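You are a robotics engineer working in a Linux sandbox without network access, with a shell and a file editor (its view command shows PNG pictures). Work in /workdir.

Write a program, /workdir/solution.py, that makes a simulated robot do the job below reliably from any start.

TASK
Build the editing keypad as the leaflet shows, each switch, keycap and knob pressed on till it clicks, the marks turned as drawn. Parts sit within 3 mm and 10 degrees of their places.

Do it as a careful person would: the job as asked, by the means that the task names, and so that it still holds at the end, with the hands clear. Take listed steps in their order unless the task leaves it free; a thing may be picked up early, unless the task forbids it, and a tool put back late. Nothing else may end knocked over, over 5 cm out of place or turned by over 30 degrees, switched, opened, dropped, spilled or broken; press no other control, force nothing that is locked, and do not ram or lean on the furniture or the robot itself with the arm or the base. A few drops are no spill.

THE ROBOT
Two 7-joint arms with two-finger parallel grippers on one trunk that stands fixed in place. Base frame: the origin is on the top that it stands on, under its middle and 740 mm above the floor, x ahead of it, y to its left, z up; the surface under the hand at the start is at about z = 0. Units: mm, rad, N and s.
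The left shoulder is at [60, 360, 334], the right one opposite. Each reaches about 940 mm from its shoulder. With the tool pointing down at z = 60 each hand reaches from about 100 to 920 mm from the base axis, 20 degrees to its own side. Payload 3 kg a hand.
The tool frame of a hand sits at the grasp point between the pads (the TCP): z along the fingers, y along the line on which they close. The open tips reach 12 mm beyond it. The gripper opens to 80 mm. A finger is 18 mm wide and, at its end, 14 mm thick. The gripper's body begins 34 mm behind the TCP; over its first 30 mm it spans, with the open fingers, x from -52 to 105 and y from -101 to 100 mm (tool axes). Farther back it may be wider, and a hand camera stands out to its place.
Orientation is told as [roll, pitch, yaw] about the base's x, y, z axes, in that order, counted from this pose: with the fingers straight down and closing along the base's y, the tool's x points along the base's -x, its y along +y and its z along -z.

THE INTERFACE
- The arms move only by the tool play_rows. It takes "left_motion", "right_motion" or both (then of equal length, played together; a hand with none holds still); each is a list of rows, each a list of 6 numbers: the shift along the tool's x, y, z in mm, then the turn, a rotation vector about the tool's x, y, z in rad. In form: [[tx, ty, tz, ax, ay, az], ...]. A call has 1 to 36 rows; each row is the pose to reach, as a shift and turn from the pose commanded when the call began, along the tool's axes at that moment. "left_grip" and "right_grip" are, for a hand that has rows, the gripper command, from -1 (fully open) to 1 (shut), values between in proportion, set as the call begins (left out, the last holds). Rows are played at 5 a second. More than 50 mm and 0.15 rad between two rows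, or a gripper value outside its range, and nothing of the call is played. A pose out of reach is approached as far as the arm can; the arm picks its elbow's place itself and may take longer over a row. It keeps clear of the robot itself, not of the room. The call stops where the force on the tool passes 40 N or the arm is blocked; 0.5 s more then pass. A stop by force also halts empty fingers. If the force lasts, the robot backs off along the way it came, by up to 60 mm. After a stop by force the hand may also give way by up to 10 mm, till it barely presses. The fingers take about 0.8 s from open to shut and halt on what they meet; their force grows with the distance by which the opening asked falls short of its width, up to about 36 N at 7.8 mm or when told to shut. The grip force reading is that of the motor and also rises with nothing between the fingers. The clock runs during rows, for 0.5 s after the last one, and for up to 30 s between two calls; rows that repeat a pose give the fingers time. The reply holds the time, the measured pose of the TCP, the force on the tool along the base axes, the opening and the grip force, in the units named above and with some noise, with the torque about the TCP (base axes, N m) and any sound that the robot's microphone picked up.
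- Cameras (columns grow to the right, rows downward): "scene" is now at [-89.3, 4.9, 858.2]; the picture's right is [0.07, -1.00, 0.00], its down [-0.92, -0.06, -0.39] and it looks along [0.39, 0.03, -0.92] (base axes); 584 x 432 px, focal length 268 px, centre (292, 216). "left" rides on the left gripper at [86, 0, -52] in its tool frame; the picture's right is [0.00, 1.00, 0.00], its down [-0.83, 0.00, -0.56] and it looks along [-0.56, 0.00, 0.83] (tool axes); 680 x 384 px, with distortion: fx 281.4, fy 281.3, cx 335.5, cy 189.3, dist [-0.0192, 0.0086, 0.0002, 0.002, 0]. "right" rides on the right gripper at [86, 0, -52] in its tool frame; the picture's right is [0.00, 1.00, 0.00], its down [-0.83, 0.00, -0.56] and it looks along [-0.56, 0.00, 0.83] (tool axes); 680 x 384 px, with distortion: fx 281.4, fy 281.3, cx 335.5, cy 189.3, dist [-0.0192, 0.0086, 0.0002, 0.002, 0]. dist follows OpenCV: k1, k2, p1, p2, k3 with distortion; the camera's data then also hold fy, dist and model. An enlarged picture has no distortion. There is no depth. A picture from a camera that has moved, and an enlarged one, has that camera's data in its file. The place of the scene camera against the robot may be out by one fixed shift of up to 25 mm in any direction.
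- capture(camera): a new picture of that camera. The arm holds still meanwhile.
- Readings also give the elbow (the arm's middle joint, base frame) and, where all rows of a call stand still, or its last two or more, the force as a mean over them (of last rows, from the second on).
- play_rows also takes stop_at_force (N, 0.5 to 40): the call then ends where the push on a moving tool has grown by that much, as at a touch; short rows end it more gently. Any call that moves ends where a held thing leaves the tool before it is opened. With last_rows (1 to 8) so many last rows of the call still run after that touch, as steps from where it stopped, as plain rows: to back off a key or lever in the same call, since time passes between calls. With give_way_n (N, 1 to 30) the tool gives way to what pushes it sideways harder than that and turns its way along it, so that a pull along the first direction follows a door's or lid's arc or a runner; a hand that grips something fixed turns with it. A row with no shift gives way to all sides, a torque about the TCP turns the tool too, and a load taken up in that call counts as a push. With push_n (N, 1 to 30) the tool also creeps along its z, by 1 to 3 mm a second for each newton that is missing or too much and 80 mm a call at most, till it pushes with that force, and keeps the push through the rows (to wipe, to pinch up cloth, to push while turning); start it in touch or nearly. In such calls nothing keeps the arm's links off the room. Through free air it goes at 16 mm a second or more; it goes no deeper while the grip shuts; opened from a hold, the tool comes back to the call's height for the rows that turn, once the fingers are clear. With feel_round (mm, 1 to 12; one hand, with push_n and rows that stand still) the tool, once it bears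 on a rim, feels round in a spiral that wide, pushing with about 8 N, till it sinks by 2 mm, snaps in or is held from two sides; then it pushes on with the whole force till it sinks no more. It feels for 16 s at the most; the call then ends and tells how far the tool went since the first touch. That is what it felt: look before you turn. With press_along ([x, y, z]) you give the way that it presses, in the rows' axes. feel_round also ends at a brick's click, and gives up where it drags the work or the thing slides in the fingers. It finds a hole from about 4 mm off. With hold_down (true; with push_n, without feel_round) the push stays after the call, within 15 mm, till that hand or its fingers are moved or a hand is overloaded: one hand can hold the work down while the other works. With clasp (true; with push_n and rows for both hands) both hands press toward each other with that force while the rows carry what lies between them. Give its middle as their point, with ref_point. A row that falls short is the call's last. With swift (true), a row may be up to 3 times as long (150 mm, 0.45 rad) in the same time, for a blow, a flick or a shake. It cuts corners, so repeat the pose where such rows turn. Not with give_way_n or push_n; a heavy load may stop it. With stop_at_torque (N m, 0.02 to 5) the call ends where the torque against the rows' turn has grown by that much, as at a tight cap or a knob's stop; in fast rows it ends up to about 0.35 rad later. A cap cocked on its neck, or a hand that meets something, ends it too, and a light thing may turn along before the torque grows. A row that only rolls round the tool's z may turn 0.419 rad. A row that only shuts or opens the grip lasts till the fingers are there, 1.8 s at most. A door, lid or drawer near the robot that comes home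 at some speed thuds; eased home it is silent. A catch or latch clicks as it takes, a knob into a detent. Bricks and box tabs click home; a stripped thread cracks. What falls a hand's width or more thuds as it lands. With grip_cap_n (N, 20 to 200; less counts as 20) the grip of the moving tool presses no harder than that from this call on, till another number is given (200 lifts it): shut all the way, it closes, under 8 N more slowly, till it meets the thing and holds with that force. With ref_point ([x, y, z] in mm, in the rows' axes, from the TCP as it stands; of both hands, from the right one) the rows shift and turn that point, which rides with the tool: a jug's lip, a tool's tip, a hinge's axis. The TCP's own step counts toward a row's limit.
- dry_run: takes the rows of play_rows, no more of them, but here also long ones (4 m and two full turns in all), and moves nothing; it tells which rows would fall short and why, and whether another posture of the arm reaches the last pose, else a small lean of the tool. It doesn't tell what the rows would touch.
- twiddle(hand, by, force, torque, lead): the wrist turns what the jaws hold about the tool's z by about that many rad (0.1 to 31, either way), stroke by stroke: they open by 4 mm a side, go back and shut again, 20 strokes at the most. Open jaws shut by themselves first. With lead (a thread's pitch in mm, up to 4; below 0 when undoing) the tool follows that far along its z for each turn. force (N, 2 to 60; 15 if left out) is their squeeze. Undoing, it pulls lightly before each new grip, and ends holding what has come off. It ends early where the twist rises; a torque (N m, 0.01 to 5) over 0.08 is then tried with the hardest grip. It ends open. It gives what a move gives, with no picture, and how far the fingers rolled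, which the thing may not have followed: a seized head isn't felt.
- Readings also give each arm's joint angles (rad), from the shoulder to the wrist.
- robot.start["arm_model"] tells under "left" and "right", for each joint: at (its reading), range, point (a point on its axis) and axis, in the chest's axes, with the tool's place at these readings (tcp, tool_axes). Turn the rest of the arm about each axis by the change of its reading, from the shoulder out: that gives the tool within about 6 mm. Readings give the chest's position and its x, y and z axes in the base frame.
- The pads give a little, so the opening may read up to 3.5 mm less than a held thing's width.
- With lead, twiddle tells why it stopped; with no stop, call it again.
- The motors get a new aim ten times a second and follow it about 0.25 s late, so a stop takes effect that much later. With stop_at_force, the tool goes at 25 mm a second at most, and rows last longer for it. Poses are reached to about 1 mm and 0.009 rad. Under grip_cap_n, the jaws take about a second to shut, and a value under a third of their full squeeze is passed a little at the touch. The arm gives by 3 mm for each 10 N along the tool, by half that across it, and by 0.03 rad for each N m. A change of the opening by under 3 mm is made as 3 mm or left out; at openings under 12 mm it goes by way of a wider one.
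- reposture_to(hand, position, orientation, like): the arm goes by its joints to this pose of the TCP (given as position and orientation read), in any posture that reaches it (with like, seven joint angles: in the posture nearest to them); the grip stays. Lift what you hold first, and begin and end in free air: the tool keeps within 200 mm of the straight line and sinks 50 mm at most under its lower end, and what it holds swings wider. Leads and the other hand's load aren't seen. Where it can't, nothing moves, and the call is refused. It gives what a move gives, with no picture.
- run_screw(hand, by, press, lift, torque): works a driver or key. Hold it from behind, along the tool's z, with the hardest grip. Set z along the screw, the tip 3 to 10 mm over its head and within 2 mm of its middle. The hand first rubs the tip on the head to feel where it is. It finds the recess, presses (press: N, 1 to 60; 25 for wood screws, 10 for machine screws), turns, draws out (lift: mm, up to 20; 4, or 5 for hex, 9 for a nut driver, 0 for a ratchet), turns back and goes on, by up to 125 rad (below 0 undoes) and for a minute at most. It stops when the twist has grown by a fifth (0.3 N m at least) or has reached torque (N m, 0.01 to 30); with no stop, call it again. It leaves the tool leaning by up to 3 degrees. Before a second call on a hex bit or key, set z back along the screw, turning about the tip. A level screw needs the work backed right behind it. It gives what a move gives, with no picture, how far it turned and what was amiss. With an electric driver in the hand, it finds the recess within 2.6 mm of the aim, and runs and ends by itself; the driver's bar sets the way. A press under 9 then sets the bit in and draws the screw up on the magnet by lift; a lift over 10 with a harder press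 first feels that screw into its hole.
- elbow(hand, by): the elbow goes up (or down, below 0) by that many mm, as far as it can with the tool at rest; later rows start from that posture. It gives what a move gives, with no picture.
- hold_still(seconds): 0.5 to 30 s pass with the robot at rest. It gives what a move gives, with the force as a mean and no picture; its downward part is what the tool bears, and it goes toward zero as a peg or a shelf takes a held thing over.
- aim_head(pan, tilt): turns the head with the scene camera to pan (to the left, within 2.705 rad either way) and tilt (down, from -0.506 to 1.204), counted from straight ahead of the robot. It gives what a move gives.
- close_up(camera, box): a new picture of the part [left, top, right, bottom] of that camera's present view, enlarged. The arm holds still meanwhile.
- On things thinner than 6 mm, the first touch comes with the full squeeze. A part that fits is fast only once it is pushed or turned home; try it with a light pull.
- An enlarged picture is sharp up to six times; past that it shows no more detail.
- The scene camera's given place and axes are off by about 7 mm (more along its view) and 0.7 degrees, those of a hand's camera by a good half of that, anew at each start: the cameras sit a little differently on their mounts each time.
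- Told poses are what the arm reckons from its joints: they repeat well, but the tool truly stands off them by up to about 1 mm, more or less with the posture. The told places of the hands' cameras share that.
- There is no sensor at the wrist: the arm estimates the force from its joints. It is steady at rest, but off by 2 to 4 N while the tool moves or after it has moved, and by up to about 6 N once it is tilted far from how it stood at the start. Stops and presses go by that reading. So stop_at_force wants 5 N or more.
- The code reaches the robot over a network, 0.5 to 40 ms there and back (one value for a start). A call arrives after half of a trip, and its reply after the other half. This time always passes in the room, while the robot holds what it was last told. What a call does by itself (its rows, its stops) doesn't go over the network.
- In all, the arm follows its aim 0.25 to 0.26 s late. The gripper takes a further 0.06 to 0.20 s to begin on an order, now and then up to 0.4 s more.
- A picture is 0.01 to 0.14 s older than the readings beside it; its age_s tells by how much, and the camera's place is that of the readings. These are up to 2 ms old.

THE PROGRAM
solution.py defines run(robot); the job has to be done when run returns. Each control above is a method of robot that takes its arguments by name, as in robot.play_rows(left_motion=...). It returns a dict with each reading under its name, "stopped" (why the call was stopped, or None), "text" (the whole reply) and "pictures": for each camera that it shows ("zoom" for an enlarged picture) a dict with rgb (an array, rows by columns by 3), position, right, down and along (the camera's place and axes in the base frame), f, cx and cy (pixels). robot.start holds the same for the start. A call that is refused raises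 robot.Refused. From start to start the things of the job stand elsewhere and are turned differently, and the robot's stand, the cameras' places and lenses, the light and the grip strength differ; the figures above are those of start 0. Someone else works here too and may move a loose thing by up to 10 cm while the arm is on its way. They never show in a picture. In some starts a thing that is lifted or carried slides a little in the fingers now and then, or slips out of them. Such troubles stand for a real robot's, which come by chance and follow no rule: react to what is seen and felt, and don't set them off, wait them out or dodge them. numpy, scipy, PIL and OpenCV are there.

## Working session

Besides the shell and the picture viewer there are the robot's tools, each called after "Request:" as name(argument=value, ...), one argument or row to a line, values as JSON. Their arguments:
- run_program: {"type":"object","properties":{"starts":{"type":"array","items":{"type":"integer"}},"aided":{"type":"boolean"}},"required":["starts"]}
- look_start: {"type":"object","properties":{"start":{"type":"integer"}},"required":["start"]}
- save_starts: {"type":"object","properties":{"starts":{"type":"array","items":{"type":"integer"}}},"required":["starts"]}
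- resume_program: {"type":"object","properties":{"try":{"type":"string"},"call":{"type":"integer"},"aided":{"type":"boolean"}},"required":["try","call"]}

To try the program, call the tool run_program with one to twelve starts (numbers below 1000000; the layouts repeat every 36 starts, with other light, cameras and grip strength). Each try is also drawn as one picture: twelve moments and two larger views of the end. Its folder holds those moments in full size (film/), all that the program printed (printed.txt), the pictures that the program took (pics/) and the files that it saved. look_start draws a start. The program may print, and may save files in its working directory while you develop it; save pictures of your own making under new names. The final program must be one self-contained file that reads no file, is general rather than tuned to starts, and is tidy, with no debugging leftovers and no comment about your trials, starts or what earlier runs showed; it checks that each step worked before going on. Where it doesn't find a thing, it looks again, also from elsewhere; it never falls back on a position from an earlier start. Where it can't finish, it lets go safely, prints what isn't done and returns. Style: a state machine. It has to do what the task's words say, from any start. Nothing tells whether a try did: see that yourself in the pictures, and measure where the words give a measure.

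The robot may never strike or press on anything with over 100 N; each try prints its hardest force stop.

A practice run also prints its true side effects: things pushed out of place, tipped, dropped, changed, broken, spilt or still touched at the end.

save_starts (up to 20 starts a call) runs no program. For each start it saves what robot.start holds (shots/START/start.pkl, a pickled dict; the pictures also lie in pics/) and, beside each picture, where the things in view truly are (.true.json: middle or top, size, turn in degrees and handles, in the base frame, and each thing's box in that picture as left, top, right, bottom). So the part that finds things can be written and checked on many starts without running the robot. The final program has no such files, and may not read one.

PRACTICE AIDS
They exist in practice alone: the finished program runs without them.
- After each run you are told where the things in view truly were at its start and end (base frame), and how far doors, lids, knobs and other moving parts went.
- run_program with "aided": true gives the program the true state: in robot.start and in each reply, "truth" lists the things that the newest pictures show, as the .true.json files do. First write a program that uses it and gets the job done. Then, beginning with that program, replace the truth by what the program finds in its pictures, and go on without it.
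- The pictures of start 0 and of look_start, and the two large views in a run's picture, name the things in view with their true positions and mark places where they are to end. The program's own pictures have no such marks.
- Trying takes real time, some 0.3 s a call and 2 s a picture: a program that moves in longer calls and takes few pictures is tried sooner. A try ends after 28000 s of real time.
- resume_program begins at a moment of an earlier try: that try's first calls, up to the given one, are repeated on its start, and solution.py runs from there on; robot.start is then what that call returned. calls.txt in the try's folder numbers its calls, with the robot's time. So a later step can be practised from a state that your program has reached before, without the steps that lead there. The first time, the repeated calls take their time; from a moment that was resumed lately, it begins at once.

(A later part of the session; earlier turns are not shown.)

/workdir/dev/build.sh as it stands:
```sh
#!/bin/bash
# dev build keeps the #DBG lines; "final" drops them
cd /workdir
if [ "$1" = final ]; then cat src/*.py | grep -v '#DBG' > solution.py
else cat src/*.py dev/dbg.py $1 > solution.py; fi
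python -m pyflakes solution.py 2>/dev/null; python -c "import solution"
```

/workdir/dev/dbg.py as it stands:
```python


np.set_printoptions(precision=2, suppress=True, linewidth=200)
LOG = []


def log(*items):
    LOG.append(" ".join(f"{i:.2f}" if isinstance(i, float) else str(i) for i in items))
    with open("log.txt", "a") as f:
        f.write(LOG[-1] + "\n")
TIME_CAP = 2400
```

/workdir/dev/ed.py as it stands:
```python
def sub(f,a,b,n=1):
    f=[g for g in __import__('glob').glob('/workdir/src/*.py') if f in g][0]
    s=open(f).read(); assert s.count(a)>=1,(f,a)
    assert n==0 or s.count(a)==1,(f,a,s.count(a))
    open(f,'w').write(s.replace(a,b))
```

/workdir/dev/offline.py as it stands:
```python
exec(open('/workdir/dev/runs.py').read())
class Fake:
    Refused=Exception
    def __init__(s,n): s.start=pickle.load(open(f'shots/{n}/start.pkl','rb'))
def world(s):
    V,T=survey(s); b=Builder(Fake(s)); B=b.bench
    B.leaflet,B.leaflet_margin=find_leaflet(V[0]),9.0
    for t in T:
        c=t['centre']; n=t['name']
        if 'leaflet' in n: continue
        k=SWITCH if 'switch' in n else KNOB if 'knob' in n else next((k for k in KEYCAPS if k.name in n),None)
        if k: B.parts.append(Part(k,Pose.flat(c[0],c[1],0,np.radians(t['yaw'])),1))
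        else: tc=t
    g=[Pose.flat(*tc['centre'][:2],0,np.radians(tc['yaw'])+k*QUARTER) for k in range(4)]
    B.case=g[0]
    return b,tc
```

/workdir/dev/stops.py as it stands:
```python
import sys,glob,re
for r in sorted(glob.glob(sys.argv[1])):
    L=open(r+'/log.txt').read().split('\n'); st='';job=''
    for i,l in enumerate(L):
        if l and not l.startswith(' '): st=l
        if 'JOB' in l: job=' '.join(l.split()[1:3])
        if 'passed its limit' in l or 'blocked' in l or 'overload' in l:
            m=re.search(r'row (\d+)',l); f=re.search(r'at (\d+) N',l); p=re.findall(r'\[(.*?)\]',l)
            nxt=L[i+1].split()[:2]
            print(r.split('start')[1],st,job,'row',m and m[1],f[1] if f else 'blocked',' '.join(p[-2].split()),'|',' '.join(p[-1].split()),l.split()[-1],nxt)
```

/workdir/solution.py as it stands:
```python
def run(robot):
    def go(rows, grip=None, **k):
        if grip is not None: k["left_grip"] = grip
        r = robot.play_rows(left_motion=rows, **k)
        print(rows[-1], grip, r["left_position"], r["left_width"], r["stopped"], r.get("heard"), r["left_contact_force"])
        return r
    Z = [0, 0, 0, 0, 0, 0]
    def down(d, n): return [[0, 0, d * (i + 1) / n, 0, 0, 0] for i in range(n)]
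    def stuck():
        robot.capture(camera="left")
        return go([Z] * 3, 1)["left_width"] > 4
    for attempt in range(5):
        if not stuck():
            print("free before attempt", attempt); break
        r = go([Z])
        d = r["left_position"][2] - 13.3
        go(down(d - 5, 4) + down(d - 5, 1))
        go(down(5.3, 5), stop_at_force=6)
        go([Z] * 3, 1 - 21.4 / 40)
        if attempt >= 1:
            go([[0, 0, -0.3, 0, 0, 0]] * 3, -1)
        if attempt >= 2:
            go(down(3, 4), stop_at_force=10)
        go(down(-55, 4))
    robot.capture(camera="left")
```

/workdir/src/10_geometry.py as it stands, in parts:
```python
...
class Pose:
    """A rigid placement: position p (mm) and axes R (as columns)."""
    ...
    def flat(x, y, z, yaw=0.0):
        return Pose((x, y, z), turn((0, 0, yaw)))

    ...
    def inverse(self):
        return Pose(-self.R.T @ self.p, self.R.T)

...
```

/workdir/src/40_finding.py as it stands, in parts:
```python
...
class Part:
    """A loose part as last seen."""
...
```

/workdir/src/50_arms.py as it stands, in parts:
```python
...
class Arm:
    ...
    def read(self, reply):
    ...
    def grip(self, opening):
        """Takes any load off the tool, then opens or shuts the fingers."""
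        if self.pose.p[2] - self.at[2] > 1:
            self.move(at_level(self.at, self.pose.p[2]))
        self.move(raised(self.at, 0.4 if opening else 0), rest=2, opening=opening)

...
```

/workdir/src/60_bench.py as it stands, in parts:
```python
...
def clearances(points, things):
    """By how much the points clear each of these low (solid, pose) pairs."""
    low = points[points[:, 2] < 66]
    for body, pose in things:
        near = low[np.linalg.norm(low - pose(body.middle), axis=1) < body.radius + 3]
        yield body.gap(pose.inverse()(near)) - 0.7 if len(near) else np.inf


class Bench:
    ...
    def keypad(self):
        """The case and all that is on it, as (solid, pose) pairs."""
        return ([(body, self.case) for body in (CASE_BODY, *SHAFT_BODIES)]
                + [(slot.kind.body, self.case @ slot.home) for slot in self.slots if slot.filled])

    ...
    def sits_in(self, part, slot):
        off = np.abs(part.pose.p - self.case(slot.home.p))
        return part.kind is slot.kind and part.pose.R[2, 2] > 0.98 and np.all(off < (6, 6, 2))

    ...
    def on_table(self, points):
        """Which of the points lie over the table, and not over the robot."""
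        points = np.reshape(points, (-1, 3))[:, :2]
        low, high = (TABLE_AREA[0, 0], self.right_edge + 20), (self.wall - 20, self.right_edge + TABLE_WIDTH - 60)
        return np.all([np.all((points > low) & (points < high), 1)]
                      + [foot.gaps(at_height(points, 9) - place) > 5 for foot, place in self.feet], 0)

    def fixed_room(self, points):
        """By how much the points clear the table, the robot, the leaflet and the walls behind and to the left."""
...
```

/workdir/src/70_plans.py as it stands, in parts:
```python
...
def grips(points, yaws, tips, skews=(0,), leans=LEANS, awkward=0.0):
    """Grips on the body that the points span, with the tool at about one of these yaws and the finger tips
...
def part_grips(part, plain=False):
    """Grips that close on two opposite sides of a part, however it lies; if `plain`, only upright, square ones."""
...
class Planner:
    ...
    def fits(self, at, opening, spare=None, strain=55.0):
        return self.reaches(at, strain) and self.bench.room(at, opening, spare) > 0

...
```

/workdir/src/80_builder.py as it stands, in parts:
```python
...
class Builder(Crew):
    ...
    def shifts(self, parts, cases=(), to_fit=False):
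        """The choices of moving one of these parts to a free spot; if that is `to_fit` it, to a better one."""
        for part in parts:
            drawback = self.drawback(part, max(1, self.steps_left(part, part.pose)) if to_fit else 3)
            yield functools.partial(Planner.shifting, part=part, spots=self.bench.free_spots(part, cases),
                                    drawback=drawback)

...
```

```bash
cd /workdir; cp -r src /tmp/src_bak_043; python - <<'E'
import sys; sys.path.insert(0,'dev')
from ed import sub
sub('70_','''    """Grips that close on two opposite sides of a part, however it lies; if `plain`, only upright, square ones."""
''','''    """Grips that close on two opposite sides of a part, however it lies; if `plain`, only upright, square ones.
    Upright fingers go no lower on a standing part than its kind says: a switch's flange could wedge in a pad."""
''')
sub('70_','''    return grips(points, yaws, tips[:3] if part.standing else tips, SKEWS if len(sides) < 3 else (0,))
''','''    found = grips(points, yaws, tips[:3] if part.standing else tips, SKEWS if len(sides) < 3 else (0,))
    return [grip for grip in found if grip.at[4] or not part.standing or grip.at[2] > kind.tips + TIPS - 1]
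''')
sub('60_','''        """By how much the points clear everything but the part to `spare`."""
        things = self.keypad() + [(part.kind.body, part.pose) for part in self.parts if part is not spare]
        return min(self.fixed_room(points), *clearances(points, things))
''','''        """By how much the points clear everything but the part to `spare` and any that it sits squarely on."""
        things = [(body, pose) for body, pose in self.keypad() + [(part.kind.body, part.pose) for part in self.parts]
                  if not spare or pose is self.case or np.linalg.norm((pose.p - spare.pose.p)[:2]) > 4]
        return min(self.fixed_room(points), *clearances(points, things))
''')
sub('60_','''    def sits_in(self, part, slot):
        off = np.abs(part.pose.p - self.case(slot.home.p))
        return part.kind is slot.kind and part.pose.R[2, 2] > 0.98 and np.all(off < (6, 6, 2))
''','''    def sits_in(self, part, slot):
        off = np.abs(part.pose.p - self.case(slot.home.p))
        return part.kind is slot.kind and part.pose.R[2, 2] > 0.98 and np.all(off < (6, 6, 2))

    def perches(self, part):
        """Whether a part lies up on something from which a push could move it: it isn't caught on a stem."""
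        off = np.linalg.norm(SOCKETS - self.case.inverse()(part.pose.p)[:2], axis=1).min()
        return part.bottom > 3 and (off > 3 or part.pose.R[2, 2] < 0.98)
''')
sub('80_','for part in fallen if part.bottom > 3]','for part in fallen if bench.perches(part)]')
E
dev/build.sh; sed -n 1,60p src/40_finding.py
cat > /tmp/z.py <<'E'
exec(open('/workdir/dev/offline.py').read())
b,tc=world(0); B=b.bench; B.parts=[]; B.case=Pose.flat(350,-100,0,-1.57)
for x in range(-20,200,20):
    row=''
    for y in range(60,560,20):
        c=[]
        for yaw in (0.0,0.8):
            p=Part(SWITCH,Pose.flat(x,y,0,yaw),1); G=part_grips(p)
            if not B.on_table(p.middle)[0]: c=None; break
            c.append([any(b.planners[a].fits(g.at,g.gape,p) for g in G) for a in b.arms])
        if c is None: row+='  # '; continue
        c=np.array(c).sum(0); row+=' '+'.lL'[c[0]]+'.rR'[c[1]]+' '
    print(f'{x:4d}',row,flush=True)
print('    ',''.join(f'{y:4d}' for y in range(60,560,20)))
E
timeout 550 python /tmp/z.py
```

```text
# ---------------------------------------------------------------- finding things

TABLE_AREA = np.array([(-100.0, -660.0), (680.0, 760.0)])  # where there may be table
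TABLE_WIDTH = 1225.0


class Part:
    """A loose part as last seen."""

    def __init__(self, kind, pose, score):
        self.kind, self.pose, self.score = kind, pose, score
        self.middle, self.bottom = pose(kind.middle), pose(kind.points)[:, 2].min()
        self.standing = bool(pose.R[2, 2] > 0.98 and self.bottom < 3)  # upright on the table


class MarkBank:
    """The marks of all kinds at all turns, as small pictures to compare with."""

    DENSITY, HALF, LEVEL = 1.5, 10, 11.0

    def __init__(self):
        size = 2 * self.HALF + 1
        self.window = np.hypot(*(np.mgrid[:size, :size] - self.HALF)) <= 6.2 * self.DENSITY
        self.entries = [(kind, yaw) for kind in KINDS if kind.shape.marks
                        for yaw in np.arange(0, kind.period - 0.01, np.radians(10))]
        masks = []
        for kind, yaw in self.entries:
            mask = np.zeros((8 * size, 8 * size), np.uint8)
            for outline, _ in kind.shape.marks:
                corners = 8 * (Pose.flat(0, 0, 0, yaw)(outline)[:, :2] * self.DENSITY + self.HALF) + 3.5
                cv2.fillPoly(mask, [np.round(16 * corners).astype(np.int32)], 255, shift=4)
            mask = cv2.resize(mask, (size, size), interpolation=cv2.INTER_AREA) / np.float32(255)
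            masks.append(cv2.GaussianBlur(mask, (0, 0), 0.6)[self.window])
        self.shares = np.mean(masks, 1)
        self.masks = np.array(masks) - self.shares[:, None]
        self.power = (self.masks ** 2).sum(1)
        blurred = np.array([(1, 0), (0.15, 0.85)])
        self.colours = np.log(np.array([blurred @ kind.colours for kind, _ in self.entries]) + 45)

    def scan(self, image, seen):
        """Rows of (score, column, row, entry), best first, wherever a mark and its colours match."""
        kernel = self.window.astype(np.float32) / self.window.sum()
        mean = cv2.filter2D(image, -1, kernel)
        spread = (cv2.filter2D(image ** 2, -1, kernel) - mean ** 2).sum(2)
        whole = cv2.erode(seen.astype(np.uint8), np.ones(kernel.shape, np.uint8), borderValue=0) > 0
        spots = np.argwhere((spread > (0.2 * mean.mean(2) + 2) ** 2) & whole)
        windows = np.lib.stride_tricks.sliding_window_view(image, kernel.shape, (0, 1))
        hits = [np.zeros((0, 4))]
        for rows, columns in (spots[k:k + 3000].T for k in range(0, len(spots), 3000)):
            values = windows[rows - self.HALF, columns - self.HALF][..., self.window]
            steps = (values.reshape(-1, values.shape[2]) @ self.masks.T / self.power).reshape(len(rows), 3, -1)
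            explained = (steps ** 2).sum(1) * self.power / ((spread[rows, columns, None] + 60) * self.window.sum())
            spot, entry = np.nonzero(explained > 0.45)
            step = steps[spot, :, entry]
            body = mean[rows[spot], columns[spot]] - step * self.shares[entry, None]
            odd = np.log(np.maximum(np.stack([body, body + step], 1), 0) + 45) - self.colours[entry]
            hue = odd - odd.mean(2, keepdims=True)
            mismatch = (((odd[:, 0] - odd[:, 1]).mean(1) / 0.9) ** 2 + (hue[:, 0] ** 2).sum(1) / 0.55 ** 2
 -20  ..  ..  .R  .R  LR  LR  LR  LR  ..  ..   #   #   #   #   #   #   #   #   #   #   #  ..  ..   #   # 
   0  ..  .R  .R  .R  LR  LR  LR  LR  LR  ..   #   #   #   #   #   #   #   #   #   #   #  ..  ..   #   # 
  20  ..  LR  LR  LR  LR  LR  LR  LR  LR  LR   #   #   #   #   #   #   #   #   #   #   #  ..  ..   #   # 
  40  .R  LR  LR  LR  LR  LR  LR  LR  LR  LR   #   #   #   #   #   #   #   #   #   #   #  ..  ..   #   # 
  60  LR  LR  LR  LR  LR  LR  LR  LR  LR  LR   #   #   #   #   #   #   #   #   #   #   #  ..  ..   #   # 
  80  LR  LR  LR  LR  LR  LR  LR  LR  LR  LR  ..   #   #   #   #   #   #   #   #   #  ..  ..  ..   #   # 
 100  LR  LR  LR  LR  LR  LR  LR  LR  LR  LR  ..  ..   #   #   #   #   #   #   #  ..  ..  ..  ..   #   # 
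 120  LR  LR  LR  LR  LR  LR  LR  LR  LR  LR  LR  ..  ..   #   #   #   #   #  ..  ..  ..  L.  L.   #   # 
 140  LR  LR  LR  LR  LR  LR  LR  LR  LR  LR  LR  lr  ..  ..  ..   #  ..  ..  ..  L.  L.  L.  L.   #   # 
 160  LR  LR  LR  LR  LR  LR  LR  LR  LR  LR  LR  LR  LR  ..  ..  ..  ..  ..  L.  L.  L.  L.  L.   #   # 
 180  LR  LR  LR  LR  LR  LR  LR  LR  LR  LR  LR  LR  LR  LR  LR  L.  L.  L.  L.  L.  L.  L.  L.   #   # 
       60  80 100 120 140 160 180 200 220 240 260 280 300 320 340 360 380 400 420 440 460 480 500 520 540
```

```bash
cd /workdir; cat > /tmp/z.py <<'E'
exec(open('/workdir/dev/offline.py').read())
b,tc=world(0); B=b.bench; B.parts=[]; B.case=Pose.flat(300,50,0,-1.57)
for s in B.slots[:10]: s.filled=True
for s in B.slots[11:13]: s.filled=True
for z in (31.3,33,34.9):
  for dyaw in (0,0.3,0.7):
    p=Part(KEYCAPS[5],B.case@Pose.flat(*SOCKETS[1]+(0.5,0.3),z,dyaw),1); B.parts=[p]
    a=b.arms[1]
    js=list(itertools.islice(next(b.shifts([p]))(b.planners[a]),6))
    print(z,dyaw,B.perches(p),[(np.round(j.grip.at[2:]-(z+TIPS,B.case.yaw,0),2).tolist(),round(j.grip.width,1)) for j in js[::2]])
E
python /tmp/z.py
```

```text
31.3 0 False [([1.2, 3.14, 0.0], np.float64(18.3)), ([1.2, 3.14, 0.0], np.float64(18.3)), ([1.2, 3.14, 0.0], np.float64(18.3))]
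31.3 0.3 False [([1.2, 3.44, 0.0], np.float64(18.3)), ([3.7, 3.44, 0.0], np.float64(18.3)), ([3.3, 3.44, -0.3], np.float64(18.3))]
31.3 0.7 False [([1.2, 3.44, 0.0], np.float64(23.1)), ([1.2, 3.44, 0.0], np.float64(23.1)), ([3.7, 3.44, 0.0], np.float64(23.1))]
33 0 False [([1.2, 3.14, 0.0], np.float64(18.3)), ([1.2, 3.14, 0.0], np.float64(18.3)), ([1.2, 3.14, 0.0], np.float64(18.3))]
33 0.3 False [([1.2, 3.44, 0.0], np.float64(18.3)), ([3.7, 3.44, 0.0], np.float64(18.3)), ([3.3, 3.44, -0.3], np.float64(18.3))]
33 0.7 False [([1.2, 3.44, 0.0], np.float64(23.1)), ([1.2, 3.44, 0.0], np.float64(23.1)), ([3.98, 3.64, -0.5], np.float64(21.1))]
34.9 0 False [([1.2, 3.14, 0.0], np.float64(18.3)), ([1.2, 3.14, 0.0], np.float64(18.3)), ([1.2, 3.14, 0.0], np.float64(18.3))]
34.9 0.3 False [([1.2, 3.44, 0.0], np.float64(18.3)), ([3.7, 3.44, 0.0], np.float64(18.3)), ([3.3, 3.44, -0.3], np.float64(18.3))]
34.9 0.7 False [([1.2, 3.44, 0.0], np.float64(23.1)), ([1.2, 3.44, 0.0], np.float64(23.1)), ([3.71, 3.84, 0.85], np.float64(18.3))]
```

```bash
cd /workdir; dev/build.sh; awk 'length>120 && !/#DBG/' src/*.py; tail -3 solution.py
```

```text
    with open("log.txt", "a") as f:
        f.write(LOG[-1] + "\n")
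TIME_CAP = 2400
```

Request:
run_program(
  starts=[20,21,22,23,24,25,26,27,28,29,30,31],
)

```text
start 20: the program ran to its end; ended at 969 s after 907 calls; force stops 0; side effects: none; picture: runs/044_start20/film.png
truly, at the start (base frame, mm): keypad case middle [298.0, 164.0, 19.0], turned -98.0 degrees; key switch middle [471.0, 203.0, 8.0], turned -138.0 degrees; yellow keycap middle [101.0, -73.0, 5.0], turned 32.0 degrees; key switch middle [425.0, 175.0, 8.0], turned 138.0 degrees; red keycap middle [317.0, -204.0, 5.0], turned -34.0 degrees; knurled knob middle [172.0, 117.0, 9.0], turned 150.0 degrees; knurled knob middle [500.0, -83.0, 9.0], turned -55.0 degrees; leaflet middle [601.0, 181.0, 133.0], turned -89.0 degrees
truly, at the end (base frame, mm): keypad case middle [303.0, 153.0, 19.0], turned -98.0 degrees; key switch middle [279.0, 153.0, 27.0], turned -98.0 degrees; white keycap middle [333.0, 221.0, 36.0], turned -98.0 degrees; key switch middle [320.0, 122.0, 27.0], turned -8.0 degrees; key switch middle [286.0, 203.0, 27.0], turned -8.0 degrees; black keycap middle [323.0, 147.0, 36.0], turned -98.0 degrees; key switch middle [333.0, 221.0, 27.0], turned 172.0 degrees; purple keycap middle [320.0, 122.0, 36.0], turned -98.0 degrees; key switch middle [330.0, 197.0, 27.0], turned -8.0 degrees; blue keycap middle [286.0, 203.0, 36.0], turned -98.0 degrees; key switch middle [326.0, 172.0, 27.0], turned 172.0 degrees; knurled knob middle [314.0, 84.0, 35.0], turned 156.0 degrees; knurled knob middle [271.0, 90.0, 35.0], turned 4.0 degrees
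The keypad is built.

start 21: the program ran to its end; ended at 1099 s after 1047 calls; force stops 1, the hardest at 40 N; side effects: none; picture: runs/044_start21/film.png
truly, at the start (base frame, mm): keypad case middle [167.0, 152.0, 19.0], turned -15.0 degrees; key switch middle [455.0, 237.0, 8.0], turned -140.0 degrees; white keycap middle [409.0, -238.0, 5.0], turned -11.0 degrees; green keycap middle [405.0, -91.0, 5.0], turned 22.0 degrees; key switch middle [399.0, 9.0, 8.0], turned 115.0 degrees; yellow keycap middle [281.0, -189.0, 5.0], turned 76.0 degrees; key switch middle [455.0, 127.0, 8.0], turned -14.0 degrees; black keycap middle [179.0, -283.0, 5.0], turned -11.0 degrees; key switch middle [387.0, 57.0, 8.0], turned 35.0 degrees; purple keycap middle [351.0, -162.0, 5.0], turned 151.0 degrees; red keycap middle [497.0, -163.0, 5.0], turned 61.0 degrees; key switch middle [391.0, 111.0, 8.0], turned 11.0 degrees; blue keycap middle [234.0, 30.0, 5.0], turned -76.0 degrees; pink keycap middle [225.0, -42.0, 5.0], turned 161.0 degrees; orange keycap middle [445.0, -59.0, 5.0], turned 87.0 degrees; knurled knob middle [303.0, -28.0, 9.0], turned -66.0 degrees
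truly, at the end (base frame, mm): keypad case middle [216.0, 133.0, 19.0], turned 19.0 degrees; white keycap middle [141.0, 130.0, 36.0], turned 19.0 degrees; key switch middle [179.0, 96.0, 27.0], turned -71.0 degrees; green keycap middle [165.0, 138.0, 36.0], turned 20.0 degrees; key switch middle [188.0, 146.0, 27.0], turned 109.0 degrees; yellow keycap middle [188.0, 146.0, 36.0], turned 19.0 degrees; black keycap middle [212.0, 154.0, 36.0], turned 19.0 degrees; key switch middle [141.0, 130.0, 27.0], turned 18.0 degrees; purple keycap middle [236.0, 162.0, 36.0], turned 19.0 degrees; key switch middle [203.0, 105.0, 27.0], turned -161.0 degrees; red keycap middle [155.0, 88.0, 36.0], turned 109.0 degrees; key switch middle [165.0, 138.0, 27.0], turned 19.0 degrees; blue keycap middle [179.0, 96.0, 36.0], turned -71.0 degrees; pink keycap middle [203.0, 105.0, 36.0], turned -161.0 degrees; orange keycap middle [226.0, 113.0, 36.0], turned 109.0 degrees; knurled knob middle [273.0, 175.0, 35.0], turned -62.0 degrees
The keypad is built.

start 22: the program ran to its end; ended at 1048 s after 1033 calls; force stops 0; side effects: none; picture: runs/044_start22/film.png
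truly, at the start (base frame, mm): keypad case middle [185.0, 104.0, 19.0], turned -135.0 degrees; key switch middle [416.0, 141.0, 8.0], turned 111.0 degrees; white keycap middle [132.0, -27.0, 5.0], turned 153.0 degrees; green keycap middle [368.0, -220.0, 5.0], turned -162.0 degrees; black keycap middle [76.0, -179.0, 5.0], turned -100.0 degrees; key switch middle [406.0, 245.0, 8.0], turned 121.0 degrees; purple keycap middle [146.0, -163.0, 5.0], turned -2.0 degrees; key switch middle [402.0, 198.0, 8.0], turned 179.0 degrees; orange keycap middle [264.0, -199.0, 5.0], turned 127.0 degrees; knurled knob middle [215.0, 318.0, 9.0], turned -172.0 degrees; knurled knob middle [376.0, -99.0, 9.0], turned -3.0 degrees; leaflet middle [597.0, 73.0, 133.0], turned -92.0 degrees
truly, at the end (base frame, mm): keypad case middle [197.0, 119.0, 19.0], turned -136.0 degrees; key switch middle [210.0, 102.0, 27.0], turned 134.0 degrees; white keycap middle [264.0, 154.0, 36.0], turned -136.0 degrees; key switch middle [197.0, 151.0, 27.0], turned 44.0 degrees; green keycap middle [246.0, 137.0, 36.0], turned -136.0 degrees; key switch middle [246.0, 137.0, 27.0], turned 134.0 degrees; yellow keycap middle [228.0, 120.0, 36.0], turned -136.0 degrees; key switch middle [215.0, 169.0, 27.0], turned 44.0 degrees; black keycap middle [210.0, 102.0, 36.0], turned -136.0 degrees; key switch middle [228.0, 120.0, 27.0], turned 134.0 degrees; purple keycap middle [192.0, 85.0, 36.0], turned -136.0 degrees; key switch middle [264.0, 154.0, 27.0], turned -46.0 degrees; red keycap middle [233.0, 186.0, 36.0], turned 134.0 degrees; key switch middle [192.0, 85.0, 27.0], turned 44.0 degrees; blue keycap middle [215.0, 169.0, 36.0], turned -136.0 degrees; key switch middle [179.0, 134.0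, 27.0], turned 134.0 degrees
The keypad is built.

start 23: the program ran to its end; ended at 793 s after 821 calls; force stops 2, the hardest at 40 N; side effects: none; picture: runs/044_start23/film.png
truly, at the start (base frame, mm): keypad case middle [249.0, -67.0, 19.0], turned -93.0 degrees; white keycap middle [341.0, -107.0, 5.0], turned 67.0 degrees; green keycap middle [251.0, 82.0, 5.0], turned 72.0 degrees; yellow keycap middle [196.0, 104.0, 5.0], turned -99.0 degrees; black keycap middle [133.0, -104.0, 5.0], turned 57.0 degrees; key switch middle [420.0, -32.0, 8.0], turned -149.0 degrees; purple keycap middle [446.0, -102.0, 5.0], turned -80.0 degrees; red keycap middle [394.0, -130.0, 5.0], turned 28.0 degrees; key switch middle [460.0, 167.0, 8.0], turned -14.0 degrees; blue keycap middle [352.0, -299.0, 5.0], turned 114.0 degrees; pink keycap middle [159.0, 35.0, 5.0], turned 136.0 degrees; key switch middle [399.0, -199.0, 8.0], turned 44.0 degrees; orange keycap middle [321.0, 150.0, 5.0], turned -22.0 degrees; knurled knob middle [166.0, 217.0, 9.0], turned -6.0 degrees; knurled knob middle [188.0, -235.0, 9.0], turned 158.0 degrees; leaflet middle [591.0, -62.0, 133.0], turned -90.0 degrees
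truly, at the end (base frame, mm): keypad case middle [244.0, -64.0, 19.0], turned -93.0 degrees; white keycap middle [269.0, 7.0, 36.0], turned -93.0 degrees; green keycap middle [268.0, -18.0, 36.0], turned -93.0 degrees; yellow keycap middle [267.0, -43.0, 36.0], turned -93.0 degrees; key switch middle [265.0, -68.0, 27.0], turned -93.0 degrees; black keycap middle [265.0, -68.0, 36.0], turned -3.0 degrees; key switch middle [267.0, -43.0, 27.0], turned -93.0 degrees; purple keycap middle [264.0, -93.0, 36.0], turned -93.0 degrees; red keycap middle [225.0, 9.0, 36.0], turned -3.0 degrees; key switch middle [264.0, -93.0, 27.0], turned -93.0 degrees; blue keycap middle [224.0, -16.0, 36.0], turned 87.0 degrees; pink keycap middle [223.0, -41.0, 36.0], turned 87.0 degrees; orange keycap middle [221.0, -65.0, 36.0], turned -3.0 degrees; knurled knob middle [262.0, -132.0, 35.0], turned 63.0 degrees; knurled knob middle [218.0, -129.0, 35.0], turned -118.0 degrees
The keypad is built.

start 24: the program ran to its end; ended at 899 s after 907 calls; force stops 0; side effects: none; picture: runs/044_start24/film.png
truly, at the start (base frame, mm): keypad case middle [264.0, 54.0, 19.0], turned -90.0 degrees; white keycap middle [258.0, -317.0, 5.0], turned -148.0 degrees; green keycap middle [395.0, 72.0, 5.0], turned -47.0 degrees; yellow keycap middle [337.0, -215.0, 5.0], turned 164.0 degrees; key switch middle [162.0, 271.0, 8.0], turned -30.0 degrees; black keycap middle [191.0, -81.0, 5.0], turned 68.0 degrees; key switch middle [457.0, 12.0, 8.0], turned 145.0 degrees; purple keycap middle [427.0, -169.0, 5.0], turned -154.0 degrees; red keycap middle [318.0, -313.0, 5.0], turned 52.0 degrees; key switch middle [379.0, 176.0, 8.0], turned -26.0 degrees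; blue keycap middle [209.0, -293.0, 5.0], turned -94.0 degrees; key switch middle [411.0, -14.0, 8.0], turned 16.0 degrees; pink keycap middle [186.0, -179.0, 5.0], turned 175.0 degrees; orange keycap middle [364.0, 19.0, 5.0], turned 132.0 degrees; knurled knob middle [451.0, -73.0, 9.0], turned -120.0 degrees; knurled knob middle [405.0, -74.0, 9.0], turned 129.0 degrees
truly, at the end (base frame, mm): keypad case middle [272.0, 58.0, 19.0], turned -93.0 degrees; white keycap middle [296.0, 129.0, 36.0], turned -93.0 degrees; green keycap middle [295.0, 104.0, 36.0], turned -93.0 degrees; key switch middle [291.0, 29.0, 27.0], turned -93.0 degrees; yellow keycap middle [294.0, 79.0, 36.0], turned 87.0 degrees; black keycap middle [292.0, 54.0, 36.0], turned 87.0 degrees; purple keycap middle [291.0, 29.0, 36.0], turned -93.0 degrees; red keycap middle [252.0, 131.0, 36.0], turned -3.0 degrees; key switch middle [292.0, 54.0, 27.0], turned -3.0 degrees; blue keycap middle [251.0, 106.0, 36.0], turned 177.0 degrees; key switch middle [294.0, 79.0, 27.0], turned -3.0 degrees; pink keycap middle [250.0, 81.0, 36.0], turned 87.0 degrees; orange keycap middle [248.0, 56.0, 36.0], turned 177.0 degrees; knurled knob middle [245.0, -8.0, 35.0], turned 160.0 degrees; knurled knob middle [289.0, -10.0, 35.0], turned 124.0 degrees
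The keypad is built.

start 25: the program ran to its end; ended at 1241 s after 1268 calls; force stops 0; side effects: none; picture: runs/044_start25/film.png
truly, at the start (base frame, mm): keypad case middle [292.0, -100.0, 19.0], turned -89.0 degrees; white keycap middle [367.0, -406.0, 5.0], turned -48.0 degrees; green keycap middle [466.0, -139.0, 5.0], turned 86.0 degrees; black keycap middle [109.0, -140.0, 5.0], turned 61.0 degrees; key switch middle [378.0, -128.0, 8.0], turned -82.0 degrees; pink keycap middle [131.0, -48.0, 5.0], turned 147.0 degrees; orange keycap middle [353.0, -299.0, 5.0], turned 146.0 degrees; knurled knob middle [450.0, 246.0, 9.0], turned -73.0 degrees; knurled knob middle [408.0, -362.0, 9.0], turned -104.0 degrees; leaflet middle [603.0, -122.0, 133.0], turned -89.0 degrees
truly, at the end (base frame, mm): keypad case middle [297.0, -101.0, 19.0], turned -90.0 degrees; white keycap middle [317.0, -29.0, 36.0], turned -89.0 degrees; green keycap middle [317.0, -54.0, 36.0], turned -90.0 degrees; yellow keycap middle [318.0, -79.0, 36.0], turned 91.0 degrees; black keycap middle [318.0, -104.0, 36.0], turned 0.0 degrees; key switch middle [318.0, -129.0, 27.0], turned 90.0 degrees; purple keycap middle [318.0, -129.0, 36.0], turned -90.0 degrees; key switch middle [318.0, -104.0, 27.0], turned 0.0 degrees; blue keycap middle [273.0, -54.0, 36.0], turned 91.0 degrees; pink keycap middle [274.0, -79.0, 36.0], turned -90.0 degrees; orange keycap middle [274.0, -104.0, 36.0], turned -180.0 degrees; knurled knob middle [274.0, -168.0, 35.0], turned -88.0 degrees; knurled knob middle [318.0, -168.0, 35.0], turned -97.0 degrees
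The keypad is built.

start 26: the program ran to its end; ended at 1038 s after 1080 calls; force stops 0; side effects: none; picture: runs/044_start26/film.png
truly, at the start (base frame, mm): keypad case middle [353.0, 131.0, 19.0], turned 0.0 degrees; yellow keycap middle [461.0, 27.0, 5.0], turned 174.0 degrees; knurled knob middle [445.0, -88.0, 9.0], turned -2.0 degrees; leaflet middle [590.0, 146.0, 133.0], turned -90.0 degrees
truly, at the end (base frame, mm): keypad case middle [356.0, 132.0, 19.0], turned 0.0 degrees; key switch middle [333.0, 109.0, 27.0], turned -90.0 degrees; white keycap middle [284.0, 153.0, 36.0], turned 0.0 degrees; key switch middle [358.0, 109.0, 27.0], turned 0.0 degrees; green keycap middle [309.0, 153.0, 36.0], turned 0.0 degrees; key switch middle [284.0, 153.0, 27.0], turned 90.0 degrees; yellow keycap middle [334.0, 153.0, 36.0], turned 0.0 degrees; key switch middle [309.0, 153.0, 27.0], turned 180.0 degrees; key switch middle [334.0, 153.0, 27.0], turned 180.0 degrees; purple keycap middle [384.0, 153.0, 36.0], turned 0.0 degrees; key switch middle [308.0, 109.0, 27.0], turned 90.0 degrees; red keycap middle [283.0, 109.0, 36.0], turned 89.0 degrees; pink keycap middle [333.0, 109.0, 36.0], turned 180.0 degrees; key switch middle [283.0, 109.0, 27.0], turned 0.0 degrees; orange keycap middle [358.0, 109.0, 36.0], turned -90.0 degrees; knurled knob middle [422.0, 108.0, 35.0], turned 64.0 degrees
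The keypad is built.

start 27: the program ran to its end; ended at 814 s after 788 calls; force stops 2, the hardest at 40 N; side effects: none; picture: runs/044_start27/film.png
truly, at the start (base frame, mm): keypad case middle [280.0, 90.0, 19.0], turned -90.0 degrees; key switch middle [402.0, 315.0, 8.0], turned -169.0 degrees; white keycap middle [115.0, -82.0, 5.0], turned 163.0 degrees; green keycap middle [157.0, 194.0, 5.0], turned -16.0 degrees; yellow keycap middle [341.0, -100.0, 5.0], turned -107.0 degrees; black keycap middle [99.0, 53.0, 5.0], turned -49.0 degrees; purple keycap middle [191.0, -27.0, 5.0], turned -47.0 degrees; red keycap middle [435.0, 138.0, 5.0], turned 150.0 degrees; blue keycap middle [307.0, -190.0, 5.0], turned 39.0 degrees; pink keycap middle [220.0, -142.0, 5.0], turned 32.0 degrees; orange keycap middle [444.0, -51.0, 5.0], turned -43.0 degrees; knurled knob middle [250.0, 226.0, 9.0], turned -80.0 degrees; knurled knob middle [161.0, 22.0, 9.0], turned 4.0 degrees; leaflet middle [596.0, 102.0, 133.0], turned -91.0 degrees
truly, at the end (base frame, mm): keypad case middle [277.0, 92.0, 19.0], turned -90.0 degrees; key switch middle [298.0, 139.0, 27.0], turned -180.0 degrees; white keycap middle [298.0, 164.0, 36.0], turned -90.0 degrees; key switch middle [298.0, 64.0, 27.0], turned -89.0 degrees; green keycap middle [298.0, 139.0, 36.0], turned -90.0 degrees; key switch middle [254.0, 164.0, 27.0], turned 90.0 degrees; yellow keycap middle [298.0, 114.0, 36.0], turned -90.0 degrees; key switch middle [298.0, 114.0, 27.0], turned -90.0 degrees; black keycap middle [298.0, 89.0, 36.0], turned -90.0 degrees; key switch middle [254.0, 139.0, 27.0], turned 90.0 degrees; purple keycap middle [298.0, 64.0, 36.0], turned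 -90.0 degrees; key switch middle [298.0, 164.0, 27.0], turned 0.0 degrees; red keycap middle [254.0, 164.0, 36.0], turned -90.0 degrees; key switch middle [254.0, 89.0, 27.0], turned 0.0 degrees; blue keycap middle [254.0, 139.0, 36.0], turned 0.0 degrees; key switch middle [254.0, 114.0, 27.0], turned 89.0 degrees
The keypad is built.

start 28: the program ran to its end; ended at 1110 s after 1037 calls; force stops 0; side effects: none; picture: runs/044_start28/film.png
truly, at the start (base frame, mm): keypad case middle [261.0, -47.0, 19.0], turned 94.0 degrees; white keycap middle [467.0, -83.0, 5.0], turned -179.0 degrees; green keycap middle [297.0, -301.0, 5.0], turned 76.0 degrees; yellow keycap middle [445.0, -11.0, 5.0], turned -46.0 degrees; black keycap middle [270.0, -239.0, 5.0], turned -95.0 degrees; purple keycap middle [384.0, -234.0, 5.0], turned -42.0 degrees; red keycap middle [529.0, -243.0, 5.0], turned 105.0 degrees; key switch middle [113.0, 202.0, 8.0], turned 134.0 degrees; blue keycap middle [174.0, -195.0, 5.0], turned -93.0 degrees; pink keycap middle [361.0, -101.0, 5.0], turned -39.0 degrees; orange keycap middle [337.0, -184.0, 5.0], turned 15.0 degrees; knurled knob middle [218.0, 293.0, 9.0], turned -80.0 degrees; knurled knob middle [311.0, -244.0, 9.0], turned -90.0 degrees; leaflet middle [591.0, 4.0, 133.0], turned -90.0 degrees
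truly, at the end (base frame, mm): keypad case middle [262.0, -39.0, 19.0], turned 95.0 degrees; key switch middle [238.0, -13.0, 27.0], turned -175.0 degrees; white keycap middle [247.0, -113.0, 36.0], turned 95.0 degrees; green keycap middle [245.0, -88.0, 36.0], turned 95.0 degrees; yellow keycap middle [243.0, -63.0, 36.0], turned -86.0 degrees; black keycap middle [241.0, -38.0, 36.0], turned -86.0 degrees; purple keycap middle [238.0, -13.0, 36.0], turned 95.0 degrees; red keycap middle [291.0, -109.0, 36.0], turned -85.0 degrees; blue keycap middle [289.0, -84.0, 36.0], turned -86.0 degrees; pink keycap middle [287.0, -59.0, 36.0], turned -85.0 degrees; orange keycap middle [284.0, -34.0, 36.0], turned 4.0 degrees; knurled knob middle [279.0, 30.0, 35.0], turned 50.0 degrees; knurled knob middle [235.0, 26.0, 35.0], turned -85.0 degrees
The keypad is built.

start 29: the program ran to its end; ended at 943 s after 996 calls; force stops 0; side effects: none; picture: runs/044_start29/film.png
truly, at the start (base frame, mm): keypad case middle [310.0, -50.0, 19.0], turned 90.0 degrees; white keycap middle [477.0, -268.0, 5.0], turned 120.0 degrees; yellow keycap middle [388.0, -251.0, 5.0], turned -1.0 degrees; black keycap middle [289.0, -314.0, 5.0], turned -137.0 degrees; purple keycap middle [407.0, -61.0, 5.0], turned 44.0 degrees; key switch middle [415.0, 56.0, 8.0], turned -127.0 degrees; blue keycap middle [411.0, 135.0, 5.0], turned 139.0 degrees; key switch middle [406.0, 11.0, 8.0], turned -108.0 degrees; orange keycap middle [413.0, -195.0, 5.0], turned -120.0 degrees; knurled knob middle [69.0, 153.0, 9.0], turned -179.0 degrees; knurled knob middle [65.0, -138.0, 9.0], turned -173.0 degrees; leaflet middle [566.0, 15.0, 133.0], turned -86.0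 degrees
truly, at the end (base frame, mm): keypad case middle [306.0, -50.0, 19.0], turned 90.0 degrees; white keycap middle [284.0, -122.0, 36.0], turned 90.0 degrees; key switch middle [285.0, -22.0, 27.0], turned 179.0 degrees; green keycap middle [285.0, -97.0, 36.0], turned 90.0 degrees; yellow keycap middle [285.0, -72.0, 36.0], turned -90.0 degrees; key switch middle [329.0, -47.0, 27.0], turned 90.0 degrees; purple keycap middle [285.0, -22.0, 36.0], turned 90.0 degrees; red keycap middle [328.0, -122.0, 36.0], turned 180.0 degrees; blue keycap middle [329.0, -97.0, 36.0], turned 180.0 degrees; orange keycap middle [329.0, -47.0, 36.0], turned -90.0 degrees; knurled knob middle [329.0, 17.0, 35.0], turned -90.0 degrees; knurled knob middle [285.0, 17.0, 35.0], turned -174.0 degrees
The keypad is built.

start 30: the program ran to its end; ended at 922 s after 870 calls; force stops 0; side effects: none; picture: runs/044_start30/film.png
truly, at the start (base frame, mm): keypad case middle [218.0, 35.0, 19.0], turned -87.0 degrees; white keycap middle [359.0, -62.0, 5.0], turned 104.0 degrees; key switch middle [296.0, -133.0, 8.0], turned 49.0 degrees; yellow keycap middle [318.0, -53.0, 5.0], turned 72.0 degrees; black keycap middle [389.0, -282.0, 5.0], turned -60.0 degrees; purple keycap middle [176.0, -265.0, 5.0], turned 130.0 degrees; red keycap middle [352.0, -119.0, 5.0], turned 125.0 degrees; blue keycap middle [312.0, 14.0, 5.0], turned 101.0 degrees; pink keycap middle [369.0, -185.0, 5.0], turned 0.0 degrees; orange keycap middle [51.0, 101.0, 5.0], turned 33.0 degrees; knurled knob middle [183.0, 329.0, 9.0], turned -6.0 degrees; knurled knob middle [328.0, -330.0, 9.0], turned -96.0 degrees; leaflet middle [549.0, -47.0, 133.0], turned -90.0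 degrees
truly, at the end (base frame, mm): keypad case middle [236.0, 34.0, 19.0], turned -89.0 degrees; white keycap middle [256.0, 107.0, 36.0], turned -89.0 degrees; green keycap middle [256.0, 82.0, 36.0], turned -88.0 degrees; key switch middle [258.0, 7.0, 27.0], turned 91.0 degrees; yellow keycap middle [257.0, 57.0, 36.0], turned -89.0 degrees; black keycap middle [257.0, 32.0, 36.0], turned -179.0 degrees; purple keycap middle [258.0, 7.0, 36.0], turned -89.0 degrees; key switch middle [257.0, 32.0, 27.0], turned -89.0 degrees; red keycap middle [212.0, 106.0, 36.0], turned 91.0 degrees; key switch middle [257.0, 57.0, 27.0], turned 1.0 degrees; blue keycap middle [212.0, 81.0, 36.0], turned -178.0 degrees; pink keycap middle [213.0, 56.0, 36.0], turned -89.0 degrees; orange keycap middle [213.0, 31.0, 36.0], turned -88.0 degrees; knurled knob middle [214.0, -33.0, 35.0], turned -60.0 degrees; knurled knob middle [258.0, -32.0, 35.0], turned -111.0 degrees
The keypad is built.

start 31: the program ran to its end; ended at 942 s after 890 calls; force stops 2, the hardest at 40 N; side effects: none; picture: runs/044_start31/film.png
truly, at the start (base frame, mm): keypad case middle [313.0, 94.0, 19.0], turned 89.0 degrees; yellow keycap middle [168.0, -243.0, 5.0], turned -144.0 degrees; key switch middle [459.0, 102.0, 8.0], turned 154.0 degrees; black keycap middle [443.0, 0.0, 5.0], turned -165.0 degrees; purple keycap middle [448.0, -111.0, 5.0], turned -49.0 degrees; blue keycap middle [147.0, 193.0, 5.0], turned -82.0 degrees; knurled knob middle [280.0, 225.0, 9.0], turned 96.0 degrees; knurled knob middle [118.0, -48.0, 9.0], turned 163.0 degrees; leaflet middle [594.0, 91.0, 133.0], turned -90.0 degrees
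truly, at the end (base frame, mm): keypad case middle [307.0, 92.0, 19.0], turned 88.0 degrees; key switch middle [286.0, 96.0, 27.0], turned 88.0 degrees; key switch middle [283.0, 21.0, 27.0], turned 88.0 degrees; green keycap middle [284.0, 46.0, 36.0], turned 88.0 degrees; key switch middle [328.0, 44.0, 27.0], turned 178.0 degrees; key switch middle [327.0, 19.0, 27.0], turned -92.0 degrees; black keycap middle [286.0, 96.0, 36.0], turned 88.0 degrees; key switch middle [329.0, 69.0, 27.0], turned 178.0 degrees; purple keycap middle [287.0, 121.0, 36.0], turned 88.0 degrees; key switch middle [287.0, 121.0, 27.0], turned -2.0 degrees; red keycap middle [327.0, 19.0, 36.0], turned 88.0 degrees; key switch middle [284.0, 46.0, 27.0], turned -2.0 degrees; key switch middle [330.0, 94.0, 27.0], turned 88.0 degrees; pink keycap middle [329.0, 69.0, 36.0], turned 88.0 degrees; key switch middle [285.0, 71.0, 27.0], turned -92.0 degrees; orange keycap middle [330.0, 94.0, 36.0], turned 88.0 degrees
The keypad is built.
```

```bash
cd /workdir; python dev/brief.py 'runs/044_start*' odd | cut -c1-260 | head -70; python dev/stops.py 'runs/044_*' | cut -c1-220; grep -n "JOB.*case" -A12 runs/044_start21/log.txt | grep -v "  x \|fix" | cut -c1-200 | head -40
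```

```text
== runs/044_start20
 <find_case> <survey> <search> S S E[sw z-2.4 t73 0.2] S S E[sw z2 t131 0.24] S S S
358 l swit(265,522,-0.3)>Non z-0.3 w14.4
438 r swit(217,266,-0.3)>Non z-0.0 w14.4
496 l swit(195,361,0.8)>Non z-0.4 w14.8
574 r swit(466,200,-0.3)>Non z-0.3 w14.4
676 r purp(336,-70)>pur z1.0 w17.1 h-1.2,-0.1/1.0 T2.8 <!!> P6.1* a1.5/1.0
790 r yell(103,-71,0.6)>Non z0.2 w17.1
836 r whit(137,-4,-0.3)>Non z-0.1 w17.1
913 r knob(501,-89,-0.3)>Non z0.5 w20.9
933 r knob(443,-132)>k2 z0.1 w21.3 h-0.1,0.3/1.0 T1.2 P11.8* a0.9/0.8 <finish> end 961.60
== runs/044_start21
 <find_case> <survey> <search> S
107 x5 r case(232,134)>Non <slide> z0.5 w49.6
198 r case(204,167)>Non <slide> z-0.4 w49.6
350 x26 l swit(234,410,-0.5)>Non z-0.2 w14.4
489 l swit(199,338,0.8)>Non z-0.0 w14.6
562 r swit(325,159,-0.3)>Non z0.2 w14.4
586 r swit(371,189)>s4 z-0.1 w14.4 <ASIDE>
650 r swit(448,232,-0.3)>Non z-0.3 w14.4
676 r swit(380,212)>s4 z-0.3 w14.4 h-1.6,0.1/1.0 T1.2 C1.0 <!!> C2.4 C2.6 H0.3* a0.5/0.8
858 x5 r blac(179,-285,0.8)>Non z-0.1 w16.8
881 r case(265,156)>Non <slide> z0.0 w49.6
984 r red(494,-166,-0.3)>Non z-0.0 w17.0
1070 r knob(160,-86)>k2 z-0.3 w21.2 h-0.9,-0.1/1.0 T5.2 P11.7* a0.5/0.8 <finish> end 1093.00
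== runs/044_start22
 <find_case> <survey> <search> S
149 r case(135,59)>Non <slide> z-0.4 w49.6
336 x14 l swit(355,402,-0.3)>Non z-0.4 w14.3
432 l swit(156,440,0.8)>Non z-0.1 w14.3
515 r swit(195,242,-0.3)>Non z-0.2 w14.3
729 l blac(77,-174)>Non z-0.2 w17.0
775 x5 l whit(133,-27,0.3)>Non z-0.0 w17.0
804 x7 r whit(247,-41)>Non z0.0 w0.0 <lose> <search> S E[wh z2.3 t130 0.03]
884 x6 r oran(266,-196,-0.3)>Non z-0.3 w17.0
965 x6 l knob(219,319,-0.5)>Non z0.0 w21.1
1003 r knob(401,263)>k2 z1.3 w20.7 h-0.4,0.0/1.0 T4.1 P11.9* a0.4/0.8 <finish> end 1041.40
== runs/044_start23
 <find_case> <survey>
152 x2 l swit(420,-32)>s3 z-0.3 w14.2 h0.5,-0.5/1.0 T0.9 <!!> C3.3 H-1.1* a0.2/1.0
340 r swit(113,189,-0.3)>Non z0.3 w14.5
361 r swit(349,98)>s9 z0.3 w14.2 h0.7,-0.3/0.9 T0.1 C1.0 <!!> C3.2 H-0.2* a1.3/0.8
579 l whit(342,-106)>Non z0.2 w17.2
624 l purp(446,-102)>Non z-0.1 w17.2
678 x3 l knob(168,212,-0.5)>Non z-0.5 w20.8 <search> S
740 l knob(195,-235,-0.3)>Non z-0.0 w21.1
764 l knob(369,-187)>k2 z-0.1 w21.1 h0.1,0.2/1.0 T2.1 P12.7* a1.1/0.9 <finish> end 785.80
== runs/044_start24
 <find_case> <survey>
195 r swit(379,175)>s4 z-0.3 w14.4 h0.4,0.6/1.0 T0.7 C0.8 <!!> C4.0* a0.5/0.9
315 r swit(166,269,-0.5)>Non z0.5 w14.4 <search> S
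374 r swit(451,15,0.3)>Non z-0.0 w14.4
532 r oran(365,18)>ora z0.0 w17.0 <DROP> <search> S S E[or z-1.9 t174 0.84;or z-2.0 t174 0.85]
557 x16 r oran(358,27,-0.5)>Non z0.4 w17.4 <search> S E[or z-1.1 t175 0.83;or z-1.7 t173 0.81]
606 x10 r oran(387,-236,-0.5)>Non z-0.3 w17.4 <search> S E[or z0.1 t106 0.93]
659 x10 r oran(378,-178,-0.5)>Non z-0.1 w17.4
791 x15 l blue(210,-293,0.6)>Non z-0.6 w17.0
868 l knob(452,-73)>k2 z0.1 w20.7 h-0.2,-0.9/1.0 T2.8 P15.5* a0.7/0.9 <finish> end 891.20
== runs/044_start25
 <find_case> <survey> <search> S S S E[bl z27.2 t70 0.42;bl z21.8 t115 0.4;bl z17.0 t57 0.41] E[bl z1 t39 0.48;bl z20.1 t124 0.41;bl z38.2 t87 0.48] E[bl z31.9 t66 0.43;bl z11.1 t67 0.49;bl z10.3 t54 0.42] E[bl z25.7 t26 0.3;bl z32.7 t66 0.35] E[bl z30.0 t131 
480 l swit(383,-83)>s2 z0.3 w0.0 <lose> <search> S E[sw z2.4 t40 0.39]
732 r swit(87,-85,-0.3)>Non z-0.1 w14.5
790 r swit(139,-8,-0.3)>Non z0.2 w14.5
1008 l pink(135,-51)>Non z0.3 w17.2
1057 l gree(467,-139)>Non z0.3 w17.2
1102 r blue(191,-501,-0.5)>Non z-0.5 w16.9
1200 l knob(450,246)>k2 z-0.2 w20.9 h-0.1,-0.5/1.0 T4.4 P15.6* a1.0/0.8 <finish> end 1234.00
== runs/044_start26
 <find_case> <survey> <search> S
138 l swit(406,371)>s2 z0.3 w14.5 <DROP> <search> S S E[sw z7 t152 0.81;sw z0.0 t127 0.84]
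21 press 690.60 right switch row 8 40 197.6 158.5 36.7 | -2.2 -0.9 0.4 14.40 ['circle', '2.40']
23 press 167.20 left switch row 4 40 270.6 -45.5 36. | 1.4 -1.6 0.7 14.20 ['circle', '3.31']
23 press 376.40 right switch row 8 40 223.2 -65.8 36.4 | 1.5 0.5 2.4 14.20 ['circle', '3.19']
27 press 379.40 left switch row 5 40 258.6 112.4 38.5 | 1.2 -1.4 4.8 14.40 ['circle', '0.32']
27 press 379.40 left switch row 16 40 256.4 115.5 36.3 | 0.1 -0.7 7.8 14.40 ['circle', '2.52']
31 press 154.90 left switch row 4 40 290.3 46.3 36.3 | 0.9 -2.3 -0.4 14.60 ['circle', '3.26']
31 press 250.50 right switch row 10 40 291.3 121.6 36.4 | -0.3 -1.9 -0.8 14.60 ['circle', '2.72']
64:  JOB right case [231.6  133.84  41.5   -0.26   0.  ] -> None [262.95 148.82  41.5    0.19   0.  ] 1
65-slide 114.50
66-    case [166.96 151.67   0.19] -14.54 [ 0.18 -0.11 -0.05]
67-    creep [-0.2  -0.84  0.4 ] [ 0.12  0.63 -0.12]
68-    gripped 0.50 49.60
69-    case [195.45 137.36  -0.2 ] 9.51 [-0.14  1.16 -0.43]
70-choose 129.80
71-    case [195.47 137.33  -0.24] 9.45 [ 0.02 -0.03 -0.05]
72-    case [138.01 155.95   0.08] 9.85 [-57.46  18.61   0.32]
73-    case [137.54 156.27   0.13] 10.02 [-0.46  0.32  0.04]
74-    case [137.42 155.5   -0.36] 9.83 [-0.12 -0.77 -0.49]
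75-    agreed [0.96, 1.0, 0.99]
--
112:  JOB right case [204.42 166.6   41.5    0.17   0.  ] -> None [262.11 161.41  41.5    0.32   0.  ] 1
113-slide 198.50
114-    case [137.96 155.14   0.17] 10.22 [-0.02 -0.98  0.38]
115-    creep [-0.32 -0.   -0.1 ] [-0.17  0.11 -0.03]
116-    gripped -0.40 49.60
117-    case [197.55 140.48  -0.09] 17.85 [ 0.24 -1.02  0.12]
118-choose 219.80
119-    case [197.55 140.71  -0.2 ] 17.82 [ 0.    0.23 -0.11]
120-    case [197.21 140.89  -0.03] 18.06 [-0.34  0.17  0.16]
121-    case [197.56 140.98  -0.28] 17.85 [ 0.35  0.09 -0.25]
122-    case [197.8  140.51  -0.16] 17.94 [ 0.24 -0.47  0.12]
123-    case [198.2  140.81   0.55] 17.84 [0.4  0.3  0.71]
124-    case [197.68 141.47   0.07] 18.01 [-0.52  0.66 -0.48]
--
562:  JOB right case [264.81 156.11  41.5    0.34   0.  ] -> None [279.81 156.11  41.5    0.34   0.  ] 1
563-slide 888.20
564-    case [200.88 134.82  -0.16] 19.06 [-0.1  -0.1   0.31]
565-    creep [0.49 0.59 0.  ] [-0.17 -0.11 -0.09]
566-    gripped 0.00 49.60
567-    case [215.8  135.38  -0.35] 18.93 [-0.83 -1.23  0.13]
568-choose 902.40
569-    case [215.94 135.57  -0.48] 18.89 [ 0.14  0.19 -0.13]
570-    case [215.65 135.47  -0.33] 19.12 [-0.29 -0.1   0.15]
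571-    case [215.56 135.32  -0.48] 18.96 [-0.09 -0.15 -0.15]
572-    case [216.17 135.64  -0.53] 18.86 [ 0.61  0.32 -0.05]
573-    case [216.19 134.87   0.12] 18.89 [ 0.02 -0.77  0.64]
574-    case [216.03 135.7   -0.17] 19.05 [-0.16  0.84 -0.29]
```

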